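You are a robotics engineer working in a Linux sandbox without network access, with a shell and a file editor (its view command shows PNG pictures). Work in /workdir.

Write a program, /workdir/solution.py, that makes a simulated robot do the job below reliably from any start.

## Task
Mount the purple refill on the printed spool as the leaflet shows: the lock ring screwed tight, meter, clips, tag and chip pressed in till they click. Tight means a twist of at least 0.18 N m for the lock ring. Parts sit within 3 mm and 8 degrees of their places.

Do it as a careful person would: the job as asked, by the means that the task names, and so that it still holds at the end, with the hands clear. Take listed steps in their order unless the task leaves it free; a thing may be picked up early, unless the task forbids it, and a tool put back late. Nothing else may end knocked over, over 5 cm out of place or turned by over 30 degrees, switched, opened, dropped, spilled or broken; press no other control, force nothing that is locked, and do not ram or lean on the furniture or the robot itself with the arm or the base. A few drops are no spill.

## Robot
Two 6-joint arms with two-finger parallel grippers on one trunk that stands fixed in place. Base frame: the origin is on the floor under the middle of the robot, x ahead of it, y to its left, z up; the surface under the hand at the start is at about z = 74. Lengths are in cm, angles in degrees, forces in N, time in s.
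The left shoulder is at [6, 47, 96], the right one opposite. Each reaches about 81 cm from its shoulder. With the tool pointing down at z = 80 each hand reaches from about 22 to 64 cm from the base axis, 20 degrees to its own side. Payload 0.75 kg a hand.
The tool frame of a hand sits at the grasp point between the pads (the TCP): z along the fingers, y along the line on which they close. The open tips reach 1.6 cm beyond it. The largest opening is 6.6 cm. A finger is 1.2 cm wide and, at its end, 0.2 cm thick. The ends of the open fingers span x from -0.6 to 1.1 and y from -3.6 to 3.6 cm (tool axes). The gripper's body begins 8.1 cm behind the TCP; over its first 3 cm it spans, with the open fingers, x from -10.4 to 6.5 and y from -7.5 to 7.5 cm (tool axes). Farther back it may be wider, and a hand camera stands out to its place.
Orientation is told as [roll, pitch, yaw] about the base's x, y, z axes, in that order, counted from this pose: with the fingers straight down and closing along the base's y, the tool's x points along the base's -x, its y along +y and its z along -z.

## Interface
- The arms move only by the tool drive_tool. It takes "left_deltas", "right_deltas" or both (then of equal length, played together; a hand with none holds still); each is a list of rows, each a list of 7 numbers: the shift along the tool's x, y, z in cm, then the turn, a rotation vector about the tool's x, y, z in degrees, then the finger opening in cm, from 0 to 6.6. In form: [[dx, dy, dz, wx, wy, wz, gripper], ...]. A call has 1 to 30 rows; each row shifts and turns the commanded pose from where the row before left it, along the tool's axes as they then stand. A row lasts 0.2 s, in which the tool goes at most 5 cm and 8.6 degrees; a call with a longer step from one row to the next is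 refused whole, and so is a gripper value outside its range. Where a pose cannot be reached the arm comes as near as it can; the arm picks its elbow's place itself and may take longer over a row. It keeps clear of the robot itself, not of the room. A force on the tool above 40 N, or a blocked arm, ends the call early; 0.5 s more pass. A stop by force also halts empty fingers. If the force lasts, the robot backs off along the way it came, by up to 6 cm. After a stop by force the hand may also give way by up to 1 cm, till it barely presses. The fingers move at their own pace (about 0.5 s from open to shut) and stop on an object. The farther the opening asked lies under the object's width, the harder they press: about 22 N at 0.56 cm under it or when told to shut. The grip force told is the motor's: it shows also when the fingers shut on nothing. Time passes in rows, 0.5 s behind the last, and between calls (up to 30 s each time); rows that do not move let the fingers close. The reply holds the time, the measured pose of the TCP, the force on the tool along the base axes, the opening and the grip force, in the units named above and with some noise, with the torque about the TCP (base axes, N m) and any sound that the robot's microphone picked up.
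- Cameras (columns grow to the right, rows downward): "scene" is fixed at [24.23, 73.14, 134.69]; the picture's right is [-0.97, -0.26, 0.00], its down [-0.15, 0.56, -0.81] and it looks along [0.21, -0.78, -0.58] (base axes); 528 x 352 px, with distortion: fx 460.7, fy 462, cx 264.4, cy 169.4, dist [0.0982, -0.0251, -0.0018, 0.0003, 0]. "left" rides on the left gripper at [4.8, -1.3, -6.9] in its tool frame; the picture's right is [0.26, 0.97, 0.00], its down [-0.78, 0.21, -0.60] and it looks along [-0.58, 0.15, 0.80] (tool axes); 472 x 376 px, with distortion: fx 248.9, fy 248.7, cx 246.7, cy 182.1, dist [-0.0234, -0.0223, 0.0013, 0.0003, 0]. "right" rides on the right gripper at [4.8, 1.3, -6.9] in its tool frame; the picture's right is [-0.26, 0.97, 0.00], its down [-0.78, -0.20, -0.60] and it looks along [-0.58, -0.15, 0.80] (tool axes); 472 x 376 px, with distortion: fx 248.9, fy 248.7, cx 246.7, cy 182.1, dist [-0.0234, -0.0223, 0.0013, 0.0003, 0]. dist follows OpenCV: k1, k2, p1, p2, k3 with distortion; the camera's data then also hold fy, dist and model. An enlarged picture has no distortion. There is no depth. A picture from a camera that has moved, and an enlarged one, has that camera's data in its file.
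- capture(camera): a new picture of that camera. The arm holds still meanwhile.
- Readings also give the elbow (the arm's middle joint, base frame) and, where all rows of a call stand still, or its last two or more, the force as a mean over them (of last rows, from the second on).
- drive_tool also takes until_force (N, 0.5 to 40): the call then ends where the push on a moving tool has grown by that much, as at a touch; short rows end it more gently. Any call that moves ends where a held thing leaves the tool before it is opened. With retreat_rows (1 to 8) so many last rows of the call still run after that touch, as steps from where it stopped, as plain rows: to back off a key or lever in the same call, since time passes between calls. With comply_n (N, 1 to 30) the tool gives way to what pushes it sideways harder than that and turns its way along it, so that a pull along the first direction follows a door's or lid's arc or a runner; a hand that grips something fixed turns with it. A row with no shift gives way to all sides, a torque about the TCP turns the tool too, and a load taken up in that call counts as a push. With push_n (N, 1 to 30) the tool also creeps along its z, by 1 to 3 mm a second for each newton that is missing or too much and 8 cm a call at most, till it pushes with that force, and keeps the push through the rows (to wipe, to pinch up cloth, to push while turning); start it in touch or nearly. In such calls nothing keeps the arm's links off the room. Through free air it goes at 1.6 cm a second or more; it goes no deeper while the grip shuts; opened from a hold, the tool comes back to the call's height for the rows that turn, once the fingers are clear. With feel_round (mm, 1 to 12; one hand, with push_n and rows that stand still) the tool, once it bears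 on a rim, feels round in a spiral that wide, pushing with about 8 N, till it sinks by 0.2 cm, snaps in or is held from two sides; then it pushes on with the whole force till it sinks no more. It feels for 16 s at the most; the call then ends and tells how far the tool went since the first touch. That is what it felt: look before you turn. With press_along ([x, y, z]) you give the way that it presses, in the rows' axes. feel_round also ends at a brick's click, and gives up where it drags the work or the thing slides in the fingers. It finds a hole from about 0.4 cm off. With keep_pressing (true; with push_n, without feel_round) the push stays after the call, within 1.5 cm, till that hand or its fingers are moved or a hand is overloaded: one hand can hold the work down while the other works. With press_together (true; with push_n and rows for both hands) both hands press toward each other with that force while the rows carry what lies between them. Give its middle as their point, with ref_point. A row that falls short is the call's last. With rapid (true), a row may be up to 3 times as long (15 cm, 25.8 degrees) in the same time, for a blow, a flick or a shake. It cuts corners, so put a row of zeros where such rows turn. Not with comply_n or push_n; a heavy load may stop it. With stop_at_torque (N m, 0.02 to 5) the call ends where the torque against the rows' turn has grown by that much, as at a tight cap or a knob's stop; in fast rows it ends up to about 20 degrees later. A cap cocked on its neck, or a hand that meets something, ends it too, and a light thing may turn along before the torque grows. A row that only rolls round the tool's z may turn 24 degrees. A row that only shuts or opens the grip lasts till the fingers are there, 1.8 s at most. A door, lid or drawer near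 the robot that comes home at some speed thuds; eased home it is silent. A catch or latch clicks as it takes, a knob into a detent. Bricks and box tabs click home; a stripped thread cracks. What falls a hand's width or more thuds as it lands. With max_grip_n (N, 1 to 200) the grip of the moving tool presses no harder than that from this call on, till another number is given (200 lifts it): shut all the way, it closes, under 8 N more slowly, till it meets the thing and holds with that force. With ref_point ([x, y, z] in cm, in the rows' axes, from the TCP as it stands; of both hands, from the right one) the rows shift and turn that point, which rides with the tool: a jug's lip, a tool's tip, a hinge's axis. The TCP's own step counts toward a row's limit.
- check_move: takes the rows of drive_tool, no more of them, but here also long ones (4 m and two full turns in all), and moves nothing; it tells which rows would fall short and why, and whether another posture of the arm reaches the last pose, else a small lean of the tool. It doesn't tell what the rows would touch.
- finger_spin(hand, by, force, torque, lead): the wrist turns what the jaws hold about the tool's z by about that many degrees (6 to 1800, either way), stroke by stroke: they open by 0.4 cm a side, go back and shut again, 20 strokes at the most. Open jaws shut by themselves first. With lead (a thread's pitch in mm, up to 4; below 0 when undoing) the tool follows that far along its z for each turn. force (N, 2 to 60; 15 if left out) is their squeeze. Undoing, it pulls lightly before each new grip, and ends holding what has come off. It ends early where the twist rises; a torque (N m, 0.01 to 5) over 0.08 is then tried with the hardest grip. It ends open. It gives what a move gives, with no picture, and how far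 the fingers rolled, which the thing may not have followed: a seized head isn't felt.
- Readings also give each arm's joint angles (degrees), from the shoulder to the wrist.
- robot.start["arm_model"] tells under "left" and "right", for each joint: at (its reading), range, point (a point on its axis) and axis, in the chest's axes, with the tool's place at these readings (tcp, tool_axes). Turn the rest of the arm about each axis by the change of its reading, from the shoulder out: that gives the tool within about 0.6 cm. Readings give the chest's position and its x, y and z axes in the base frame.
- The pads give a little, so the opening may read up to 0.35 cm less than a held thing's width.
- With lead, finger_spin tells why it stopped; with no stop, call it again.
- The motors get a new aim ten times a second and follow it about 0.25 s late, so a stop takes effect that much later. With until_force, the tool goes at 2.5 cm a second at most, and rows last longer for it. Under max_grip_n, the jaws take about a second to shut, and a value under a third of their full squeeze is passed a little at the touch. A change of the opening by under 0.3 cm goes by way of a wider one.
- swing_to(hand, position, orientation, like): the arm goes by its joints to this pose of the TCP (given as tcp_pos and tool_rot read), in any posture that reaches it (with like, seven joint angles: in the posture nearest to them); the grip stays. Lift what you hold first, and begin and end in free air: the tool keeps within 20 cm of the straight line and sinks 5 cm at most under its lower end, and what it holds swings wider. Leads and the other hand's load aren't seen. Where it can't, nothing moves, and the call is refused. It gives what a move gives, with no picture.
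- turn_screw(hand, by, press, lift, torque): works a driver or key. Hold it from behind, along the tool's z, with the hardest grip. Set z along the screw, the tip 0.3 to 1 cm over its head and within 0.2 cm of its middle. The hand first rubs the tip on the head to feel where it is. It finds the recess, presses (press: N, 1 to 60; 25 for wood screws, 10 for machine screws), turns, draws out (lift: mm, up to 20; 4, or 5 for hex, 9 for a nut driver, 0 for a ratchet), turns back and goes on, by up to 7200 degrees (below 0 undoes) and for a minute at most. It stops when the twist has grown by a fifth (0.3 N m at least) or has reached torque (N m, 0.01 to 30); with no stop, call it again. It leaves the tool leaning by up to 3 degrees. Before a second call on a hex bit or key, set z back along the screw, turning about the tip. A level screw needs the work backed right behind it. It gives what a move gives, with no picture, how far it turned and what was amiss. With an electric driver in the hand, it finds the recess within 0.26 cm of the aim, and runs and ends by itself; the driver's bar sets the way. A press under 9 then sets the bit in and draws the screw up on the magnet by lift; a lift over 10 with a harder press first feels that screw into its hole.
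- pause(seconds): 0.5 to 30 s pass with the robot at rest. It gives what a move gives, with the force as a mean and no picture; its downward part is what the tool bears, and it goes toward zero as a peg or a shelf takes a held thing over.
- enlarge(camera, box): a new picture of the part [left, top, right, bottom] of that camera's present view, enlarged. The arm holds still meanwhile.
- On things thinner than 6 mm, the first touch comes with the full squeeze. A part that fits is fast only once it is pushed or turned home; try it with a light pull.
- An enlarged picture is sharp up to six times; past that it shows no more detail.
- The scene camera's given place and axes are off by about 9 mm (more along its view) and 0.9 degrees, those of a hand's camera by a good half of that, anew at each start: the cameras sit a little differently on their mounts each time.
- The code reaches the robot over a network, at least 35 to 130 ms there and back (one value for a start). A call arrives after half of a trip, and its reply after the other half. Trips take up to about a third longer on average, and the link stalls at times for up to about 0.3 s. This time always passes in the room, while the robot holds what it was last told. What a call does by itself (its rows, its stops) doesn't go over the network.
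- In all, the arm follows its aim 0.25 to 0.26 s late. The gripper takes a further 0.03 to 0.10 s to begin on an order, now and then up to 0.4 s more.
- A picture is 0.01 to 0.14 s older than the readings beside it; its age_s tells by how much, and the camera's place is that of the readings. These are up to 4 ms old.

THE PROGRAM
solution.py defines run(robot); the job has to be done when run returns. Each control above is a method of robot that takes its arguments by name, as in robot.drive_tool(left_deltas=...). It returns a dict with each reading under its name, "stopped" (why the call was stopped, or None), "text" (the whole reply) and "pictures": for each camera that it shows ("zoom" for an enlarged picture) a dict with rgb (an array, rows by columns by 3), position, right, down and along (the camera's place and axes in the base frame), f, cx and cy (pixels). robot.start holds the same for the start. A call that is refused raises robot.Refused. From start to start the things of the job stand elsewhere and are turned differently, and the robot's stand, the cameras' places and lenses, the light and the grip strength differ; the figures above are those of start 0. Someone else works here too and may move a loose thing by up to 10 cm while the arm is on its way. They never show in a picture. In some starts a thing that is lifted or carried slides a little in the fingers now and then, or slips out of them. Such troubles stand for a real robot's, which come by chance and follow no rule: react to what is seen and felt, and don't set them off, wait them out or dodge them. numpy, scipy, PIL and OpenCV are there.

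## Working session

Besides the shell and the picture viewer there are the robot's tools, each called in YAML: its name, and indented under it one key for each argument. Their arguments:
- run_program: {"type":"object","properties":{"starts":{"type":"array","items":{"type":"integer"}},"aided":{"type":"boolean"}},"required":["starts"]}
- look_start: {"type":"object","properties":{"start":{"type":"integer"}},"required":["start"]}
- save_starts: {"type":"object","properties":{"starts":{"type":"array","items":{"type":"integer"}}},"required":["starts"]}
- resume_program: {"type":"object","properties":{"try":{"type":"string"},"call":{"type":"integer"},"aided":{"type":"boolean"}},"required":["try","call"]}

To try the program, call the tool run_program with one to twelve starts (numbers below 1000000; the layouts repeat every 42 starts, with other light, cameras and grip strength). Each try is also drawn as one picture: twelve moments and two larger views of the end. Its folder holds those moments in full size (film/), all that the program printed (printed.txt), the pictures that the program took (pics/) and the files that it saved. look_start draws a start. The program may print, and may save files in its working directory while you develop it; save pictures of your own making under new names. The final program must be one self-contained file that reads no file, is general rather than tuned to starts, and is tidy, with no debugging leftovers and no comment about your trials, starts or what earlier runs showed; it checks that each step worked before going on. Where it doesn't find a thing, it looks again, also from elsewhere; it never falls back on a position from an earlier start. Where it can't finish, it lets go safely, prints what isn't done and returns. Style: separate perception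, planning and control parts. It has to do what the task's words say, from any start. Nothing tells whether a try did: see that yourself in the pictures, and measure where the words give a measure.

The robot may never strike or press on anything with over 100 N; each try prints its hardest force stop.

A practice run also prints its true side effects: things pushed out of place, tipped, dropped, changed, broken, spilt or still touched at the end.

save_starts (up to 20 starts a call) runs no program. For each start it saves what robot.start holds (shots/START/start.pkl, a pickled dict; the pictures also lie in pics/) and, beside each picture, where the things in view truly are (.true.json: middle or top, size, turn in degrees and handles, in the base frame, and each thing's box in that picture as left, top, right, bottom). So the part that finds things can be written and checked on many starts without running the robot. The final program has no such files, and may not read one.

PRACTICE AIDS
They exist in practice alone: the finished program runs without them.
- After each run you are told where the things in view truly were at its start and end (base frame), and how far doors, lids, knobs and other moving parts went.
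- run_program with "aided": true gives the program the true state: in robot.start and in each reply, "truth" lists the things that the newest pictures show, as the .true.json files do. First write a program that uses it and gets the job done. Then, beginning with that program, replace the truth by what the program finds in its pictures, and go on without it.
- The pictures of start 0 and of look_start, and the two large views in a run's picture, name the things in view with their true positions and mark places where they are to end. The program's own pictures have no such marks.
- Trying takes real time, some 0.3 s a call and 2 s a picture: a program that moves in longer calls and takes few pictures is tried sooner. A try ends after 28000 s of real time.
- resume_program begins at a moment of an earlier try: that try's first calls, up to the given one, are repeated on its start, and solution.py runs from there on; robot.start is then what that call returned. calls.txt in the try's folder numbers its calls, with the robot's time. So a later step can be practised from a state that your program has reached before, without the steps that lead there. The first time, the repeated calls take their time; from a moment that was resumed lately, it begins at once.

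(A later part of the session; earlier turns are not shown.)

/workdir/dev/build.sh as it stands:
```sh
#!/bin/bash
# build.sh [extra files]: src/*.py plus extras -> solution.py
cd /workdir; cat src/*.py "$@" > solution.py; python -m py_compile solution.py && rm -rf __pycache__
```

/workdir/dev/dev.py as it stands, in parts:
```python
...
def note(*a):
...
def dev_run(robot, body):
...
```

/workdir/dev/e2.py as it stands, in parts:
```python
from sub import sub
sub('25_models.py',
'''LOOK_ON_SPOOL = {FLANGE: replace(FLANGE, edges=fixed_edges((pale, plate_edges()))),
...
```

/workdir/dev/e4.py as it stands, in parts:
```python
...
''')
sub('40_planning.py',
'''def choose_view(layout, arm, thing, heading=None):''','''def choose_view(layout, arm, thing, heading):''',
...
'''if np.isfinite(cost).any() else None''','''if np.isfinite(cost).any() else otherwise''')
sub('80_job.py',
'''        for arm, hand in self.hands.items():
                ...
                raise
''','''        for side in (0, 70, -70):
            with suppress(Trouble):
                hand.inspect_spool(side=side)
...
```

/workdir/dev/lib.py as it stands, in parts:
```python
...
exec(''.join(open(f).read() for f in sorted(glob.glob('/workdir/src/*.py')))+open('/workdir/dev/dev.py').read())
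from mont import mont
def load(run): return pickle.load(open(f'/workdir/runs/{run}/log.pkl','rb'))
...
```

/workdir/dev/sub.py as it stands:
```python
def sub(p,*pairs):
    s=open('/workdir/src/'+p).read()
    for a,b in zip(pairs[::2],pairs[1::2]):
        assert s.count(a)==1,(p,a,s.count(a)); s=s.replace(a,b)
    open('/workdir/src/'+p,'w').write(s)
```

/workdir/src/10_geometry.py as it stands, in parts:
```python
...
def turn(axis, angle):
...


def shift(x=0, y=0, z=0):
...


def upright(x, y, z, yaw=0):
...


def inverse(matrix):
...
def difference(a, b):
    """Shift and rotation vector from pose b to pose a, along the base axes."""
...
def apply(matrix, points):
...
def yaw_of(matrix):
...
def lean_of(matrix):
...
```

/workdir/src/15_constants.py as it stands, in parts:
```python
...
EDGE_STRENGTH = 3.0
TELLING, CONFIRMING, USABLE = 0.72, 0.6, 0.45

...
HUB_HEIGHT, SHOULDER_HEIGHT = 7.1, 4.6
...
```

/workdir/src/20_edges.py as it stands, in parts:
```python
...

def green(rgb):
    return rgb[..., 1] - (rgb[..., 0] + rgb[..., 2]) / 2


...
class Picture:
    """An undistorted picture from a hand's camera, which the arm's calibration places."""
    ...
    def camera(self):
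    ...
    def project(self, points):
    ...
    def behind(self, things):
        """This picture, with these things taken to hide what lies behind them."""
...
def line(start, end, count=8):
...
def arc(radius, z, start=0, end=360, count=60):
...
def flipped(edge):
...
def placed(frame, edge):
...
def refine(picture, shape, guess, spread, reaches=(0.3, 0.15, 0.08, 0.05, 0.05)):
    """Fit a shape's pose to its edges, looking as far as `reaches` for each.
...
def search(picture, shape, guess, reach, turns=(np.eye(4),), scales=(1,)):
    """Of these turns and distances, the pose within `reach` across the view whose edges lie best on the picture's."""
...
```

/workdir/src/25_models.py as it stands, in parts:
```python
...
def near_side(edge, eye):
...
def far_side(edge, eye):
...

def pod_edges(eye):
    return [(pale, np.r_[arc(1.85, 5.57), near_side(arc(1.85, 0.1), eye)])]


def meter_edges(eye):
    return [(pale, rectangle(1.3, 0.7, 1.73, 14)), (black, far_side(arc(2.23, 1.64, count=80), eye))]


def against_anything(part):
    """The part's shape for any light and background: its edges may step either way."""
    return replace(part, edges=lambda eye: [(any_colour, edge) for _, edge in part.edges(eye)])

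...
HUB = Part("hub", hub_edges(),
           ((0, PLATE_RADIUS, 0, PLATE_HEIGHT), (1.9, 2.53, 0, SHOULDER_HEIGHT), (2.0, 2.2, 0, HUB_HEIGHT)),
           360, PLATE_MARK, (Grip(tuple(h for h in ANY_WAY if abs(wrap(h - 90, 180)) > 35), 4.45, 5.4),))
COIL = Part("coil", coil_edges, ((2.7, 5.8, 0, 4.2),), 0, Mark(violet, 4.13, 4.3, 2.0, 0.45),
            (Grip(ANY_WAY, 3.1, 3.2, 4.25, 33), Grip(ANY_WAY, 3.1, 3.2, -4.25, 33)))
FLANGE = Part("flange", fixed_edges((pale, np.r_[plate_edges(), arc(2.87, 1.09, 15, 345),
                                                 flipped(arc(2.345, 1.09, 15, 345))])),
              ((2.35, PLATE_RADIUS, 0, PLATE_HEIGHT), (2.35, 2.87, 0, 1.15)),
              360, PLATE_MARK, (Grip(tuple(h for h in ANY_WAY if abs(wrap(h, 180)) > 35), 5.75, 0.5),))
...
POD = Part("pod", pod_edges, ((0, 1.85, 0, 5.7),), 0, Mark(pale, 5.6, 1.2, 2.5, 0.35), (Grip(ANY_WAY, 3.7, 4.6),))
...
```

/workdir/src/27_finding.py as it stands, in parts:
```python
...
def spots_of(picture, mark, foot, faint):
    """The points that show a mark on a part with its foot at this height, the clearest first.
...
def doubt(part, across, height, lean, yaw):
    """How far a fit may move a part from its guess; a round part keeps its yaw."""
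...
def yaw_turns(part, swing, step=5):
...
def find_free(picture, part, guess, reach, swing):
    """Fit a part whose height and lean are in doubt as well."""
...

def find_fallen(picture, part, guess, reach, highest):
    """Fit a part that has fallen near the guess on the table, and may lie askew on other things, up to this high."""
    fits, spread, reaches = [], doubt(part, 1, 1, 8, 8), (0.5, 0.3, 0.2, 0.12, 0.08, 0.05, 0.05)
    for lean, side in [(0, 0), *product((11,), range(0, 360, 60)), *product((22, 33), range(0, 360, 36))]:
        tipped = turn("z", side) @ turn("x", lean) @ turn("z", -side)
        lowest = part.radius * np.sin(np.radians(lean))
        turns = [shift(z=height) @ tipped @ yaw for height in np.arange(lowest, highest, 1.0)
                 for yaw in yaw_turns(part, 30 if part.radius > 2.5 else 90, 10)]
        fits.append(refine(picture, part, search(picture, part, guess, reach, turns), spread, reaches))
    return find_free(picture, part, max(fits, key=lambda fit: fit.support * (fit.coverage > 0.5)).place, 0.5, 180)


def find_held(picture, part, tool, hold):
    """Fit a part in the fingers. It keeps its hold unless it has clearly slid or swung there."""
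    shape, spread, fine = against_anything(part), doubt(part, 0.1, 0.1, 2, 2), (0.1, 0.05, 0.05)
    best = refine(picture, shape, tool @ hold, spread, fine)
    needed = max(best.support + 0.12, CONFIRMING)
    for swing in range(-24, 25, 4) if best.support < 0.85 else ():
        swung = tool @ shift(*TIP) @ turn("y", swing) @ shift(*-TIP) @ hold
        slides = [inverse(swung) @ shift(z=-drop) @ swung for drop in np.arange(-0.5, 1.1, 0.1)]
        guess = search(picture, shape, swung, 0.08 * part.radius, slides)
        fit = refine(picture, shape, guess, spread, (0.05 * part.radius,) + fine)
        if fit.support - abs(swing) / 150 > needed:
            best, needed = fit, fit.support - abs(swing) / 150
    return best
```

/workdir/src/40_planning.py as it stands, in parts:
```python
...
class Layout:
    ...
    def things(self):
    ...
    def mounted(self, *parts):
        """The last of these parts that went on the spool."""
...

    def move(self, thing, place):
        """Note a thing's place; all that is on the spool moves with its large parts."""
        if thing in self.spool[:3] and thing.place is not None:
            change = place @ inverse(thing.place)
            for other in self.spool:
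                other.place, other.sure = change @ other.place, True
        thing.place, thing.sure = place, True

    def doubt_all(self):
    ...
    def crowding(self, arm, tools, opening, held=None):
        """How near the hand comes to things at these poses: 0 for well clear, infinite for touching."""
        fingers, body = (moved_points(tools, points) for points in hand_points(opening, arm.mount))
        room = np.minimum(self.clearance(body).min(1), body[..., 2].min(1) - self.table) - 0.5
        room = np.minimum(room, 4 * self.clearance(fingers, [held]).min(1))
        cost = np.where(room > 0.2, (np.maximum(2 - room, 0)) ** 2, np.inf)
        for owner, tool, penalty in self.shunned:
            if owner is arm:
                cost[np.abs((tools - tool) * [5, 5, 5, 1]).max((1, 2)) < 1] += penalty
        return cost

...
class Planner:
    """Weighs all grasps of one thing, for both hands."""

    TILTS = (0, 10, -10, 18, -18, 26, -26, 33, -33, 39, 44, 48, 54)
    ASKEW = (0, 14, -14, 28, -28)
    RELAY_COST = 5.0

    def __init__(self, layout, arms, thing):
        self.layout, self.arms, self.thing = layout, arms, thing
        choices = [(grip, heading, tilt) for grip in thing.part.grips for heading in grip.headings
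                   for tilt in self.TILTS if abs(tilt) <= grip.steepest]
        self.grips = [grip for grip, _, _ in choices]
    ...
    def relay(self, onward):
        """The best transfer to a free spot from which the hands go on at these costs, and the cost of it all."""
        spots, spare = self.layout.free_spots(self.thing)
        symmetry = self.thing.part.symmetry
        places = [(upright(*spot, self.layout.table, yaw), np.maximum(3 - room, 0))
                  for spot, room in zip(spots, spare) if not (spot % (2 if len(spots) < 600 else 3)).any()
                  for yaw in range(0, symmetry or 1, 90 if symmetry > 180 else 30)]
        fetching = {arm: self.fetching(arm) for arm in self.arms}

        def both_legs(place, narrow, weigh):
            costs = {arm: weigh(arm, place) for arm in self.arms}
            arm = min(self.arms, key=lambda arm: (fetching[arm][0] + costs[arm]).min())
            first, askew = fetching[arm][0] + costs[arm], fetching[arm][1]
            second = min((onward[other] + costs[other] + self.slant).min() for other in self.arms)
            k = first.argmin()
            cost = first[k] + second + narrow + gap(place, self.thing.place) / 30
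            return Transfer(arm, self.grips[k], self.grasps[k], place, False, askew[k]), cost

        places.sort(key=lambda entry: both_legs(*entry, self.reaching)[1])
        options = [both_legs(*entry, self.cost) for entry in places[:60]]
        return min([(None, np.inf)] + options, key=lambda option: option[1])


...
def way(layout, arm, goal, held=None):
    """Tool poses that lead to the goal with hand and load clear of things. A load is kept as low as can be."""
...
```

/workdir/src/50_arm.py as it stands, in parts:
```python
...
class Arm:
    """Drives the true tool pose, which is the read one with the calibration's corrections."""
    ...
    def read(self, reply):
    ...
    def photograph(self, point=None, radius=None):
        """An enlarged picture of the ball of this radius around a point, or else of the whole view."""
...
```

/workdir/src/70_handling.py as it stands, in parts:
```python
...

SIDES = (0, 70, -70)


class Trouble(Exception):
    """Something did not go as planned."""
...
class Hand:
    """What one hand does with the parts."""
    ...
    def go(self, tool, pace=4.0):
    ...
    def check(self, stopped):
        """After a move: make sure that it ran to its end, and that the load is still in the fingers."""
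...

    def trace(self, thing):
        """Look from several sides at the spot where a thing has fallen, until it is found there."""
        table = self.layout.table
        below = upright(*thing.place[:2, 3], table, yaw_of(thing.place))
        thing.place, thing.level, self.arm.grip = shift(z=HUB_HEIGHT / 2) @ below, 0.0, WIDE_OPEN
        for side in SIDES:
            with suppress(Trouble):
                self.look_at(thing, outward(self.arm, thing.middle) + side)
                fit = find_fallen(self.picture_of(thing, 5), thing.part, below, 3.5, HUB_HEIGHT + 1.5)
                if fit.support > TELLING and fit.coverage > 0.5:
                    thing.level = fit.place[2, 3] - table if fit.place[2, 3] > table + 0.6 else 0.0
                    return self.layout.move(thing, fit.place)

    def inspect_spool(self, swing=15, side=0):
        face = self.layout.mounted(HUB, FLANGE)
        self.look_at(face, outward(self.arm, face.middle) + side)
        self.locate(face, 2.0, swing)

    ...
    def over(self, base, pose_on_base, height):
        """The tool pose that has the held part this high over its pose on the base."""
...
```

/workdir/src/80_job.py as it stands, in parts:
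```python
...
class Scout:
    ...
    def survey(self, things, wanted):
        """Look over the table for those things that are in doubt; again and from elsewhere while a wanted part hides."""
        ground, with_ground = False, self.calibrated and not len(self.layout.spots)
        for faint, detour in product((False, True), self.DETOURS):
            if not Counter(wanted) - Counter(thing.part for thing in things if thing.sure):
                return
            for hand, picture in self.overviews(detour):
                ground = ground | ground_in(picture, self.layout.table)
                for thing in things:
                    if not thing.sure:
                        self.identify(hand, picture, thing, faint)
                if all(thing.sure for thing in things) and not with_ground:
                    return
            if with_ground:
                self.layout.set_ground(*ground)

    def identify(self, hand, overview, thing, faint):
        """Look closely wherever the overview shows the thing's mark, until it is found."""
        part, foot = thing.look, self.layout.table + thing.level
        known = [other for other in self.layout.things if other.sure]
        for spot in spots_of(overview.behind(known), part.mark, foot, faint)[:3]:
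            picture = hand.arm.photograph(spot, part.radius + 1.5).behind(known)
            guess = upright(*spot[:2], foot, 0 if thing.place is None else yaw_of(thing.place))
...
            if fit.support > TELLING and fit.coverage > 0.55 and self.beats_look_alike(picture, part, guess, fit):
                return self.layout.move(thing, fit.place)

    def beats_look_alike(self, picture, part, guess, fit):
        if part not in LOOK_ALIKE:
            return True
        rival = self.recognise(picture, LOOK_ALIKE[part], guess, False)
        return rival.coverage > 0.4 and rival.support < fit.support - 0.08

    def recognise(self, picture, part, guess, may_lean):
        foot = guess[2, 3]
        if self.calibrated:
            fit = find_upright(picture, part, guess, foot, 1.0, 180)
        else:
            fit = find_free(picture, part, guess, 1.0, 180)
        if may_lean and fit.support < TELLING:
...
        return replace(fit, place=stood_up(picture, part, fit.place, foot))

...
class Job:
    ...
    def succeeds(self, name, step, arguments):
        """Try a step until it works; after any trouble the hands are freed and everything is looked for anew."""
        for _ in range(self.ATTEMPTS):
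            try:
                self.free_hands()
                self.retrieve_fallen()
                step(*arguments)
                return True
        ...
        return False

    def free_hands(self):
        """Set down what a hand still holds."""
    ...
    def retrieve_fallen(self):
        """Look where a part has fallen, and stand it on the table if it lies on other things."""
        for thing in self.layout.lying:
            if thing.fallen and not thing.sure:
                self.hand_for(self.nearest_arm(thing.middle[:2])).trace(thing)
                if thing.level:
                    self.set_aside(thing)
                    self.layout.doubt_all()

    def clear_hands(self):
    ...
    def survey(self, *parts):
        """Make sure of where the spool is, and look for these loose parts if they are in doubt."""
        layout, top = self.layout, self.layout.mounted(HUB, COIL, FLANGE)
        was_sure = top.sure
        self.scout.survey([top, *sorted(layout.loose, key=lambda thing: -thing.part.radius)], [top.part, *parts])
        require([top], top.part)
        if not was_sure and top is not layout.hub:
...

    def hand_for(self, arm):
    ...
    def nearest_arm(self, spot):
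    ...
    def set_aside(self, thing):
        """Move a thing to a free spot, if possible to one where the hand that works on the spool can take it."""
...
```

View /tmp/m.png

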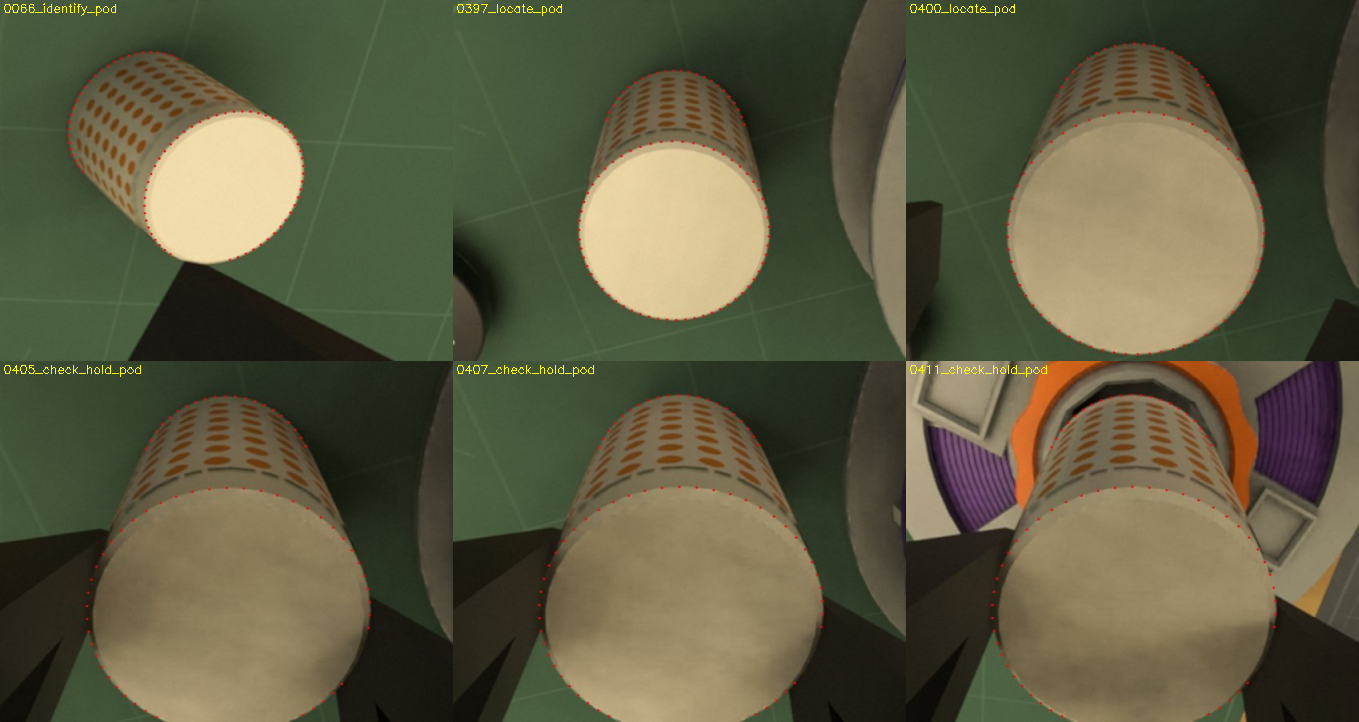

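```bash
cd /workdir/dev && cat > e1.py <<'EOF'
from sub import sub
import re
s=open('/workdir/src/70_handling.py').read()
a=s.index('    def trace(self, thing):'); b=s.index('    def inspect_spool(')
s=s[:a]+s[b:]
s=s.replace('''SIDES = (0, 70, -70)


''','')
open('/workdir/src/70_handling.py','w').write(s)
s=open('/workdir/src/27_finding.py').read()
a=s.index('def find_fallen('); b=s.index('def find_held(')
s=s[:a]+'''def find_fallen(picture, part, spot, yaw, table):
    """Fit a part that shows about at this spot, though it may lie askew, on its side or on other things."""
    middle, eye = shift(z=part.height / 2), picture.camera[2, 3]
    guess, fits = upright(*spot, yaw) @ inverse(middle), []
    for lean in np.arange(0, 91 if part is POD else 46, 11.25):
        sine, cosine = np.sin(np.radians(lean)), np.cos(np.radians(lean))
        heights = table + np.arange(part.radius * sine + part.height / 2 * cosine, HUB_HEIGHT + 3, (eye - table) / 25)
        for side in np.linspace(0, 360, int(25 * sine) + 1, endpoint=False):
            tipped = middle @ turn("z", side) @ turn("x", lean) @ turn("z", -side) @ inverse(middle)
            turns = [tipped @ turned for turned in yaw_turns(part, 30 if part.radius > 2.5 else 90, 10)]
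            place = search(picture, part, guess, 4, turns, (eye - heights) / (eye - spot[2]))
            fits.append(refine(picture, part, place, doubt(part, 1, 1, 8, 8), (0.5, 0.3, 0.2, 0.12, 0.08, 0.05, 0.05)))
    return find_free(picture, part, max(fits, key=lambda fit: fit.support * (fit.coverage > 0.5)).place, 0.5, 180)


'''+s[b:]
open('/workdir/src/27_finding.py','w').write(s)
sub('80_job.py',
'''                        self.identify(hand, picture, thing, faint)
''',
'''                        self.identify(hand, picture, thing, faint)
                    if faint and thing.fallen and not thing.sure:
                        self.identify_fallen(hand, picture, thing)
''',
'''            fit = self.recognise(picture, part, guess, thing.fallen and thing.level == 0)
            if fit.support > TELLING and fit.coverage > 0.55 and self.beats_look_alike(picture, part, guess, fit):
                return self.layout.move(thing, fit.place)
''',
'''            fit = self.recognise(picture, part, guess)
            if fit.support > TELLING and fit.coverage > 0.55 and self.beats_look_alike(picture, part, guess, fit):
                return self.layout.move(thing, fit.place)

    def identify_fallen(self, hand, overview, thing):
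        """Look closely wherever the overview hints at a thing that lies askew or on others, until it is found."""
        part, table = thing.part, self.layout.table
        known = [other for other in self.layout.things if other.sure]
        for level in (0, 3, 6):
            for spot in spots_of(overview.behind(known), part.mark, table + level, True)[:2]:
                picture = hand.arm.photograph(spot, part.radius + 4).behind(known)
                fit = find_fallen(picture, part, spot, yaw_of(thing.place), table)
                height = fit.place[2, 3] - table
                if fit.support > SURE and fit.coverage > 0.55 and (lean_of(fit.place) > 3 or height > 0.3):
                    thing.level = max(height, 0.3)
                    return self.layout.move(thing, fit.place)
''',
'''LOOK_ALIKE[part], guess, False)''','''LOOK_ALIKE[part], guess)''',
'''    def recognise(self, picture, part, guess, may_lean):''','''    def recognise(self, picture, part, guess):''',
'''        if may_lean and fit.support < TELLING:
            return find_fallen(picture, part, guess, 2.0, 3.0)
''','',
'''        """Look where a part has fallen, and stand it on the table if it lies on other things."""
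        for thing in self.layout.lying:
            if thing.fallen and not thing.sure:
                self.hand_for(self.nearest_arm(thing.middle[:2])).trace(thing)
                if thing.level:
                    self.set_aside(thing)
                    self.layout.doubt_all()
''',
'''        """Look for a part that has fallen, and stand it on the table if it lies askew or on other things."""
        for thing in self.layout.things:
            if thing.fallen:
                thing.level = 0.0
                self.scout.survey(self.layout.in_sight(), [other.part for other in self.layout.in_sight() if other.part is thing.part])
                if thing.level:
                    self.set_aside(thing)
                    self.layout.doubt_all()
''',
'''        for side in SIDES:
''','''        for side in (0, 70, -70):
''',
'''        self.scout.survey([top, *sorted(layout.loose, key=lambda thing: -thing.part.radius)], [top.part, *parts])
''','''        self.scout.survey(layout.in_sight(), [top.part, *parts])
''')
sub('40_planning.py',
'''    def move(self, thing, place):
''','''    def in_sight(self):
        """The things that show from above: the spool's top, and the loose ones from large to small."""
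        return [self.mounted(HUB, COIL, FLANGE), *sorted(self.loose, key=lambda thing: -thing.part.radius)]

    def move(self, thing, place):
''')
sub('15_constants.py',
'''TELLING, CONFIRMING, USABLE = 0.72, 0.6, 0.45''','''SURE, TELLING, CONFIRMING, USABLE = 0.8, 0.72, 0.6, 0.45''')
EOF
python e1.py; rm e1.py; cat ../src/10_geometry.py | sed -n 1,100p
```

```text
from collections import Counter
from contextlib import suppress
from copy import copy
from dataclasses import dataclass, replace
from itertools import product
from typing import Callable

import cv2
import numpy as np

HANDS = ("left", "right")


# ======================================================================
# Geometry. Lengths are in cm, poses are 4 x 4 matrices, angles in degrees
# except for joint angles and rotation vectors, which are in radians.
# ======================================================================

def pose(axes=np.eye(3), origin=(0, 0, 0)):
    matrix = np.eye(4)
    matrix[:3, :3], matrix[:3, 3] = axes, origin
    return matrix


def rotation(vector):
    return cv2.Rodrigues(np.asarray(vector, float))[0]


def rotation_vector(axes):
    return cv2.Rodrigues(np.ascontiguousarray(axes[:3, :3]))[0].ravel()


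def turn(axis, angle):
    return pose(rotation(np.eye(3)["xyz".index(axis)] * np.radians(angle)))


def shift(x=0, y=0, z=0):
    return pose(origin=(x, y, z))


def upright(x, y, z, yaw=0):
    return shift(x, y, z) @ turn("z", yaw)


def inverse(matrix):
    return pose(matrix[:3, :3].T, -matrix[:3, :3].T @ matrix[:3, 3])


def from_twist(twist):
    return pose(rotation(twist[3:]), twist[:3])


def to_twist(matrix):
    return np.r_[matrix[:3, 3], rotation_vector(matrix)]


def difference(a, b):
    """Shift and rotation vector from pose b to pose a, along the base axes."""
    return np.r_[a[:3, 3] - b[:3, 3], rotation_vector(a[:3, :3] @ b[:3, :3].T)]


def displaced(matrix, step):
    return pose(rotation(step[3:]) @ matrix[:3, :3], matrix[:3, 3] + step[:3])


def apply(matrix, points):
    return np.asarray(points, float) @ matrix[:3, :3].T + matrix[:3, 3]


def orthonormal(axes):
    left, _, right = np.linalg.svd(axes)
    return left @ right


def wrap(angle, period=360):
    return (angle + period / 2) % period - period / 2


def yaw_of(matrix):
    return np.degrees(np.arctan2(matrix[1, 0] - matrix[0, 1], matrix[0, 0] + matrix[1, 1]))


def lean_of(matrix):
    return np.degrees(np.arccos(np.clip(matrix[2, 2], -1, 1)))


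def gap(a, b):
    """Distance between two poses, seen from above."""
    return np.hypot(*(a[:2, 3] - b[:2, 3]))


def tool_down(heading, tilt=0):
    """The tool pointing down, its camera looking along the heading and its fingers tilted that way."""
    return turn("z", heading) @ turn("y", 180 - tilt)


class Chain:
    """Kinematics of one arm."""
```

```bash
cd /workdir/dev && cat > e1.py <<'EOF'
from sub import sub
sub('80_job.py',
'''                self.free_hands()
                self.retrieve_fallen()
''','''                self.free_hands()
''',
'''        for thing in self.layout.things:
            if thing.fallen:
                thing.level = 0.0
                self.scout.survey(self.layout.in_sight(), [other.part for other in self.layout.in_sight() if other.part is thing.part])
''','''        things = self.layout.in_sight()
        for thing in things:
            if thing.fallen:
                thing.level = 0.0
                self.scout.survey(things, [other.part for other in things if other.part is thing.part])
''',
'''        layout, top = self.layout, self.layout.mounted(HUB, COIL, FLANGE)
        was_sure''','''        layout, top = self.layout, self.layout.mounted(HUB, COIL, FLANGE)
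        was_sure''',
'''        was_sure = top.sure
''','''        was_sure = top.sure
        self.retrieve_fallen()
''')
sub('25_models.py',
'''def pod_edges(eye):
    return [(pale, np.r_[arc(1.85, 5.57), near_side(arc(1.85, 0.1), eye)])]
''','''def pod_edges(eye):
    """Its top and its foot; seen from the side, its whole outline."""
    top, foot, distance = arc(1.85, 5.57), arc(1.85, 0.1), np.hypot(*eye[:2])
    if eye[2] > distance:
        return [(pale, np.r_[top, near_side(foot, eye)])]
    flank, heading, half = line([1.85, 0, 0], [1.85, 0, 5.7], 30), np.arctan2(eye[1], eye[0]), np.arccos(min(1.85 / distance, 1))
    return [(red, np.r_[far_side(top, eye) if eye[2] > 5.57 else flipped(near_side(top, eye)),
                        near_side(foot, eye) if eye[2] > 0.1 else flipped(far_side(foot, eye)),
                        placed(turn("z", np.degrees(heading + half)), flank),
                        placed(turn("z", np.degrees(heading - half)), flipped(flank))])]
''')
sub('20_edges.py',
'''def green(rgb):''','''def red(rgb):
    return rgb[..., 0]


def green(rgb):''')
sub('40_planning.py',
'''    TILTS = (0, 10, -10, 18, -18, 26, -26, 33, -33, 39, 44, 48, 54)''',
'''    TILTS = (0, 10, -10, 18, -18, 26, -26, 33, -33, 39, 44, 48, 54, -54)''',
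'''        cost = np.where(room > 0.2, (np.maximum(2 - room, 0)) ** 2, np.inf)
''','''        cost = np.where((room > 0.2) & (fingers[..., 2].min(1) > self.table), (np.maximum(2 - room, 0)) ** 2, np.inf)
''',
'''        symmetry = self.thing.part.symmetry
        places = [(upright(*spot, self.layout.table, yaw), np.maximum(3 - room, 0))
                  for spot, room in zip(spots, spare) if not (spot % (2 if len(spots) < 600 else 3)).any()
                  for yaw in range(0, symmetry or 1, 90 if symmetry > 180 else 30)]
''','''        symmetry = 360 if lean_of(self.thing.place) > 10 else self.thing.part.symmetry
        places = [(upright(*spot, self.layout.table, yaw), np.maximum(3 - room, 0))
                  for spot, room in zip(spots, spare) if not (spot % (2 if len(spots) < 600 else 3)).any()
                  for yaw in range(0, symmetry or 1, 90 if symmetry > 180 else 30)]
''')
EOF
python e1.py; rm e1.py
cat > drop.py <<'EOF'
def run(robot):
    """lets go of a part in the middle of a carry"""
    rng = np.random.default_rng(int(abs(robot.start['left_tcp_pos'][0]) * 100) + SEED)
    todo = dict(DROPS); armed = {}
    ap = Hand.approach; dl = Arm.deltas
    def deltas(s, rows):
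        d = dl(s, rows)
        if s in armed:
            w, k = armed.pop(s)
            for row in list(d.values())[0][int(k * len(rows)):]: row[6] = min(w + 0.7, 6.6)
        return d
    def approach(s, base, pose_on_base, height):
        if todo.get(s.held.part):
            todo[s.held.part] -= 1
            goal = s.over(base, pose_on_base, height)
            legs = way(s.layout, s.arm, goal, s.held)
            pts = [s.arm.tool] + legs; L = np.array([np.linalg.norm(difference(a, b)[:3]) for a, b in zip(pts, pts[1:])])
            u = L.sum() - rng.uniform(0, min(L.sum(), 22)); k = int(np.searchsorted(np.cumsum(L), u)); f = 1 - (np.cumsum(L)[k] - u) / max(L[k], 1e-6)
            for tool in legs[:k]: s.go(tool, 3.0)
            armed[s.arm] = (s.grip.width, max(f - 0.25, 0)); note('FORCED DROP', s.held.part.name, 'leg', k, 'f=%.2f' % f, L)
            s.arm.move(legs[k], 3.0); s.arm.grip = min(s.grip.width + 0.7, 6.6)
            s.arm.opening = 0; s.arm.squeeze = 20; s.check(None)
        ap(s, base, pose_on_base, height)
    Hand.approach = approach; Arm.deltas = deltas
    st = Job.steps; Job.steps = lambda s: [x for x in st(s) if x[0] in KEEP]
    dev_run(robot, whole)
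SEED = 0
DROPS = {COIL: 2, FLANGE: 2, POD: 3}
KEEP = ('the calibration', 'the hub', 'the coil', 'the flange', 'the pod')
EOF
cd ..; python - <<'EOF'
exec(open('/workdir/dev/lib.py').read().replace('from mont import mont',''))
import time
# polarity of the side-on pod model, on a synthetic picture of a lying pod
class A: pass
for yaw,off in ((0,0),(70,8),(160,-8),(250,12)):
    place=upright(off,0,1.85,yaw)@turn('x',90)
    arm=A(); arm.joints=0; arm.opening=6; arm.mount=np.eye(4); cam=shift(0,-5,30)@turn('x',180); arm.true_tool=lambda j:cam
    pic=Picture(dict(rgb=np.zeros((376,472,3)),f=700,cx=236,cy=188),arm); pic.fingers=()
    pts=apply(place,np.r_[arc(1.85,0.1)[:,:3],arc(1.85,5.57)[:,:3]]); px=pic.project(pts); 
    pic.centre=pic.centre+ (np.array([236,188])-px.mean(0)); px=pic.project(pts)
    im=np.zeros((376,472,3),np.uint8)+40; cv2.fillConvexPoly(im,cv2.convexHull((px*16).astype(np.int32)),(200,180,150),cv2.LINE_AA,4); pic.rgb=im.astype(np.float32)
    f=refine(pic,POD,place,doubt(POD,1,1,8,8)); print(yaw,off,(inverse(place)@cam)[:3,3].round(1),f.support,f.coverage)
EOF
```

```text
0 0 [ 0.  28.2  5. ] 1.0 1.0
70 8 [-7.4 28.2 -5.8] 1.0 1.0
160 -8 [-9.2 28.2 -2. ] 1.0 1.0
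250 12 [ 8.8 28.1  9.6] 1.0 1.0
```

```bash
cd /workdir && dev/build.sh dev/dev.py dev/drop.py
```

```text
(no output)
```

run_program:
  starts: [5,10,13]
  aided: true

```text
start 5: the program ran to its end; ended at 1106 s after 931 calls; force stops 0; side effects: none; picture: runs/033_start5/film.png
truly, at the start (base frame, cm): spool hub middle [50.8, 7.5, 77.5], turned 57.0 degrees; refill coil middle [52.6, 26.2, 76.1], turned -100.0 degrees; spool flange middle [47.7, -14.3, 74.6], turned 33.0 degrees; desiccant pod middle [28.0, -14.2, 76.8], turned 107.0 degrees; lock ring middle [32.9, -2.3, 74.6], turned -91.0 degrees; humidity meter middle [34.7, 29.3, 74.8], turned -51.0 degrees; filament clip middle [25.9, -9.1, 74.6], turned 3.0 degrees; filament clip middle [31.1, 19.2, 74.6], turned 51.0 degrees; material tag middle [32.3, -8.5, 74.6], turned 32.0 degrees; colour chip middle [30.1, 15.4, 74.6], turned -81.0 degrees; blue pulley middle [42.0, 38.0, 74.8], turned 90.0 degrees; brown mailer right inner wall middle [37.3, 47.9, 74.1], turned to -0.0 degrees (shut 90.0, open 0.0); folded blue t-shirt middle [60.0, -39.8, 77.1], turned -89.0 degrees; folded blue t-shirt middle [60.8, -39.3, 75.0], turned -91.0 degrees; brown mailer right wall top middle [37.3, 51.2, 74.1], turned to -0.0 degrees (shut 90.0, open 0.0); leaflet middle [76.4, 4.2, 87.3], turned -80.0 degrees
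truly, at the end (base frame, cm): spool hub middle [41.9, 14.0, 77.5], turned 91.0 degrees; refill coil middle [42.0, 14.1, 76.5], turned -114.0 degrees; spool flange middle [41.9, 14.0, 79.2], turned 92.0 degrees; desiccant pod middle [42.1, 24.5, 75.9], turned 60.0 degrees; lock ring middle [32.9, -2.1, 74.6], turned -92.0 degrees; humidity meter middle [34.7, 29.3, 74.8], turned -51.0 degrees; filament clip middle [25.9, -9.1, 74.6], turned 3.0 degrees; filament clip middle [31.1, 19.2, 74.6], turned 51.0 degrees; material tag middle [32.7, -9.3, 74.6], turned 67.0 degrees; colour chip middle [30.1, 15.4, 74.6], turned -81.0 degrees; blue pulley middle [42.0, 38.0, 74.8], turned 90.0 degrees; brown mailer right inner wall middle [37.3, 47.9, 74.1], turned to -0.0 degrees (shut 90.0, open 0.0); brown mailer right wall top middle [37.3, 51.2, 74.1], turned to -0.0 degrees (shut 90.0, open 0.0); brown mailer right front ear middle [29.2, 55.8, 74.1], turned to -0.0 degrees (shut 90.0, open 0.0); brown mailer right outer wall middle [37.3, 54.6, 74.1], turned to -0.0 degrees (shut 90.0, open 0.0); brown mailer right back ear middle [45.4, 55.8, 74.1], turned to 0.0 degrees (shut 90.0, open 0.0)
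truly, parts that move: brown mailer right inner wall turns from 90 (shut) to 0 (open) degrees: -0 at the start, -0 to -0 on the way, -0 at the end; brown mailer right wall top turns from 90 (shut) to 0 (open) degrees: -0 at the start, -0 to -0 on the way, -0 at the end; brown mailer right back ear turns from 90 (shut) to 0 (open) degrees: 0 at the start, 0 to 0 on the way, 0 at the end; brown mailer right lid wing turns from 90 (shut) to 0 (open) degrees: 0 at the start, 0 to 0 on the way, 0 at the end; brown mailer right outer wall turns from 90 (shut) to 0 (open) degrees: -0 at the start, -0 to -0 on the way, -0 at the end; brown mailer right front ear turns from 90 (shut) to 0 (open) degrees: -0 at the start, -0 to -0 on the way, -0 at the end
#94 Trouble with the hub: the hub is not where it was.
#161 Trouble with the coil: the coil slipped out of the fingers.
#215 Trouble with the coil: the coil is not on its seat.
#320 Trouble with the flange: the flange is not on its seat.
#370 Trouble with the flange: the flange is not on its seat.
#536 Trouble with the pod: the pod slipped out of the fingers.
#660 Trouble with the pod: the pod slipped out of the fingers.
#711 Trouble with the pod: the pod is not on its seat.
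#785 Trouble with the pod: there is no way to move the pod.
#858 Trouble with the pod: there is no way to move the pod.
#930 Trouble with the pod: there is no way to move the pod.
#931 Not done: the pod.
t=1106 calls=931

start 10: the program ran to its end; ended at 957 s after 857 calls; force stops 0; side effects: none; picture: runs/033_start10/film.png
truly, at the start (base frame, cm): spool hub middle [47.5, 12.7, 77.5], turned 135.0 degrees; refill coil middle [49.6, 30.9, 76.1], turned 83.0 degrees; spool flange middle [51.6, -6.2, 74.6], turned 94.0 degrees; desiccant pod middle [32.2, 15.9, 76.8], turned 23.0 degrees; lock ring middle [26.9, 2.3, 74.6], turned -94.0 degrees; humidity meter middle [28.2, 37.0, 74.8], turned -142.0 degrees; filament clip middle [31.2, -3.8, 74.6], turned 89.0 degrees; filament clip middle [34.7, -8.0, 74.6], turned 135.0 degrees; material tag middle [38.4, -13.7, 74.6], turned 54.0 degrees; colour chip middle [33.4, 2.0, 74.6], turned 120.0 degrees; blue pulley middle [42.0, 43.0, 74.8], turned 90.0 degrees; folded blue t-shirt middle [60.0, -34.8, 77.1], turned -89.0 degrees; folded blue t-shirt middle [60.8, -34.3, 75.0], turned -91.0 degrees; leaflet middle [72.7, 10.6, 87.3], turned -83.0 degrees
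truly, at the end (base frame, cm): spool hub middle [48.9, 11.4, 77.5], turned 136.0 degrees; refill coil middle [48.8, 11.4, 76.5], turned 102.0 degrees; spool flange middle [48.9, 11.5, 79.2], turned 137.0 degrees; desiccant pod middle [44.5, 24.7, 75.9], turned 3.0 degrees; lock ring middle [26.9, 2.3, 74.6], turned -94.0 degrees; humidity meter middle [28.2, 37.0, 74.8], turned -142.0 degrees; filament clip middle [31.2, -3.8, 74.6], turned 89.0 degrees; filament clip middle [34.7, -8.0, 74.6], turned 135.0 degrees; material tag middle [38.4, -13.7, 74.6], turned 54.0 degrees; colour chip middle [33.4, 2.0, 74.6], turned 120.0 degrees; blue pulley middle [42.0, 43.0, 74.8], turned 90.0 degrees; brown mailer right inner wall middle [37.3, 52.9, 74.1], turned to -0.0 degrees (shut 90.0, open 0.0); brown mailer right wall top middle [37.3, 56.2, 74.1], turned to -0.0 degrees (shut 90.0, open 0.0); brown mailer right front ear middle [29.2, 60.8, 74.1], turned to -0.0 degrees (shut 90.0, open 0.0); brown mailer right outer wall middle [37.3, 59.6, 74.1], turned to -0.0 degrees (shut 90.0, open 0.0); brown mailer right back ear middle [45.4, 60.8, 74.1], turned to 0.0 degrees (shut 90.0, open 0.0)
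truly, parts that move: brown mailer right inner wall turns from 90 (shut) to 0 (open) degrees: -0 at the start, -0 to -0 on the way, -0 at the end; brown mailer right wall top turns from 90 (shut) to 0 (open) degrees: -0 at the start, -0 to -0 on the way, -0 at the end; brown mailer right back ear turns from 90 (shut) to 0 (open) degrees: 0 at the start, 0 to 0 on the way, 0 at the end; brown mailer right outer wall turns from 90 (shut) to 0 (open) degrees: -0 at the start, -0 to -0 on the way, -0 at the end; brown mailer right lid wing turns from 90 (shut) to 0 (open) degrees: 0 at the start, 0 to 0 on the way, 0 at the end; brown mailer right front ear turns from 90 (shut) to 0 (open) degrees: -0 at the start, -0 to -0 on the way, -0 at the end
#117 Trouble with the coil: the coil is not on its seat.
#172 Trouble with the coil: the coil is not on its seat.
#288 Trouble with the flange: the flange is not on its seat.
#441 Trouble with the flange: the flange is not on its seat.
#531 Trouble with the pod: the pod is not on its seat.
#594 Trouble with the pod: there is no way to move the pod.
#652 Trouble with the pod: there is no way to move the pod.
#717 Trouble with the pod: the hand did not get where it was sent.
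#718 Trouble with the pod: the hand did not get where it was sent.
#855 Trouble with the pod: the pod is not on its seat.
#857 Not done: the pod.
t=957 calls=857

start 13: the program ran to its end; ended at 971 s after 943 calls; force stops 0; side effects: none; picture: runs/033_start13/film.png
truly, at the start (base frame, cm): spool hub middle [52.1, 22.8, 77.5], turned -90.0 degrees; refill coil middle [53.7, 39.3, 76.1], turned -26.0 degrees; spool flange middle [46.8, 4.1, 74.6], turned -75.0 degrees; desiccant pod middle [30.3, 39.7, 76.8], turned 52.0 degrees; lock ring middle [31.0, 9.0, 74.6], turned -71.0 degrees; humidity meter middle [32.7, 47.9, 74.8], turned -128.0 degrees; filament clip middle [26.0, 33.2, 74.6], turned 82.0 degrees; filament clip middle [29.8, 18.6, 74.6], turned 170.0 degrees; material tag middle [30.3, 1.8, 74.6], turned -23.0 degrees; colour chip middle [42.3, 18.6, 74.6], turned 50.0 degrees; blue pulley middle [42.0, 53.0, 74.8], turned 90.0 degrees; brown mailer right inner wall middle [37.3, 62.9, 74.1], turned to -0.0 degrees (shut 90.0, open 0.0)
truly, at the end (base frame, cm): spool hub middle [52.0, 22.8, 77.5], turned -90.0 degrees; refill coil middle [52.0, 22.8, 76.5], turned -32.0 degrees; spool flange middle [52.0, 22.9, 79.2], turned -90.0 degrees; desiccant pod middle [40.3, 21.1, 75.9], turned -35.0 degrees; lock ring middle [31.0, 9.0, 74.6], turned -71.0 degrees; humidity meter middle [32.7, 47.9, 74.8], turned -128.0 degrees; filament clip middle [26.0, 33.2, 74.6], turned 82.0 degrees; filament clip middle [29.8, 18.6, 74.6], turned 170.0 degrees; material tag middle [30.3, 1.8, 74.6], turned -23.0 degrees; colour chip middle [42.3, 18.6, 74.6], turned 50.0 degrees; blue pulley middle [42.0, 53.0, 74.8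], turned 90.0 degrees; brown mailer right inner wall middle [37.3, 62.9, 74.1], turned to -0.0 degrees (shut 90.0, open 0.0); brown mailer right wall top middle [37.3, 66.2, 74.1], turned to -0.0 degrees (shut 90.0, open 0.0); folded blue t-shirt middle [60.0, -24.8, 77.1], turned -89.0 degrees; brown mailer right front ear middle [29.2, 70.8, 74.1], turned to -0.0 degrees (shut 90.0, open 0.0); brown mailer right outer wall middle [37.3, 69.6, 74.1], turned to -0.0 degrees (shut 90.0, open 0.0)
truly, parts that move: brown mailer right inner wall turns from 90 (shut) to 0 (open) degrees: -0 at the start, -0 to -0 on the way, -0 at the end; brown mailer right wall top turns from 90 (shut) to 0 (open) degrees: -0 at the start, -0 to -0 on the way, -0 at the end; brown mailer right outer wall turns from 90 (shut) to 0 (open) degrees: -0 at the start, -0 to -0 on the way, -0 at the end; brown mailer right back ear turns from 90 (shut) to 0 (open) degrees: 0 at the start, 0 to 0 on the way, 0 at the end; brown mailer right front ear turns from 90 (shut) to 0 (open) degrees: -0 at the start, -0 to -0 on the way, -0 at the end; brown mailer right lid wing turns from 90 (shut) to 0 (open) degrees: 0 at the start, 0 to 0 on the way, 0 at the end
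#116 Trouble with the coil: the coil is not on its seat.
#158 Trouble with the coil: the coil slipped out of the fingers.
#192 Trouble with the coil: the coil is not where it was.
#275 Trouble with the flange: the flange slipped out of the fingers.
#323 Trouble with the flange: the flange is not on its seat.
#406 Trouble with the flange: the flange slipped out of the fingers.
#496 Trouble with the pod: the pod is not on its seat.
#657 Trouble with the pod: the pod is not on its seat.
#733 Trouble with the pod: the pod is not where it was.
#806 Trouble with the pod: the pod is not where it was.
#875 Trouble with the pod: there is no way to move the pod.
#942 Trouble with the pod: there is no way to move the pod.
#943 Not done: the pod.
t=971 calls=943
```

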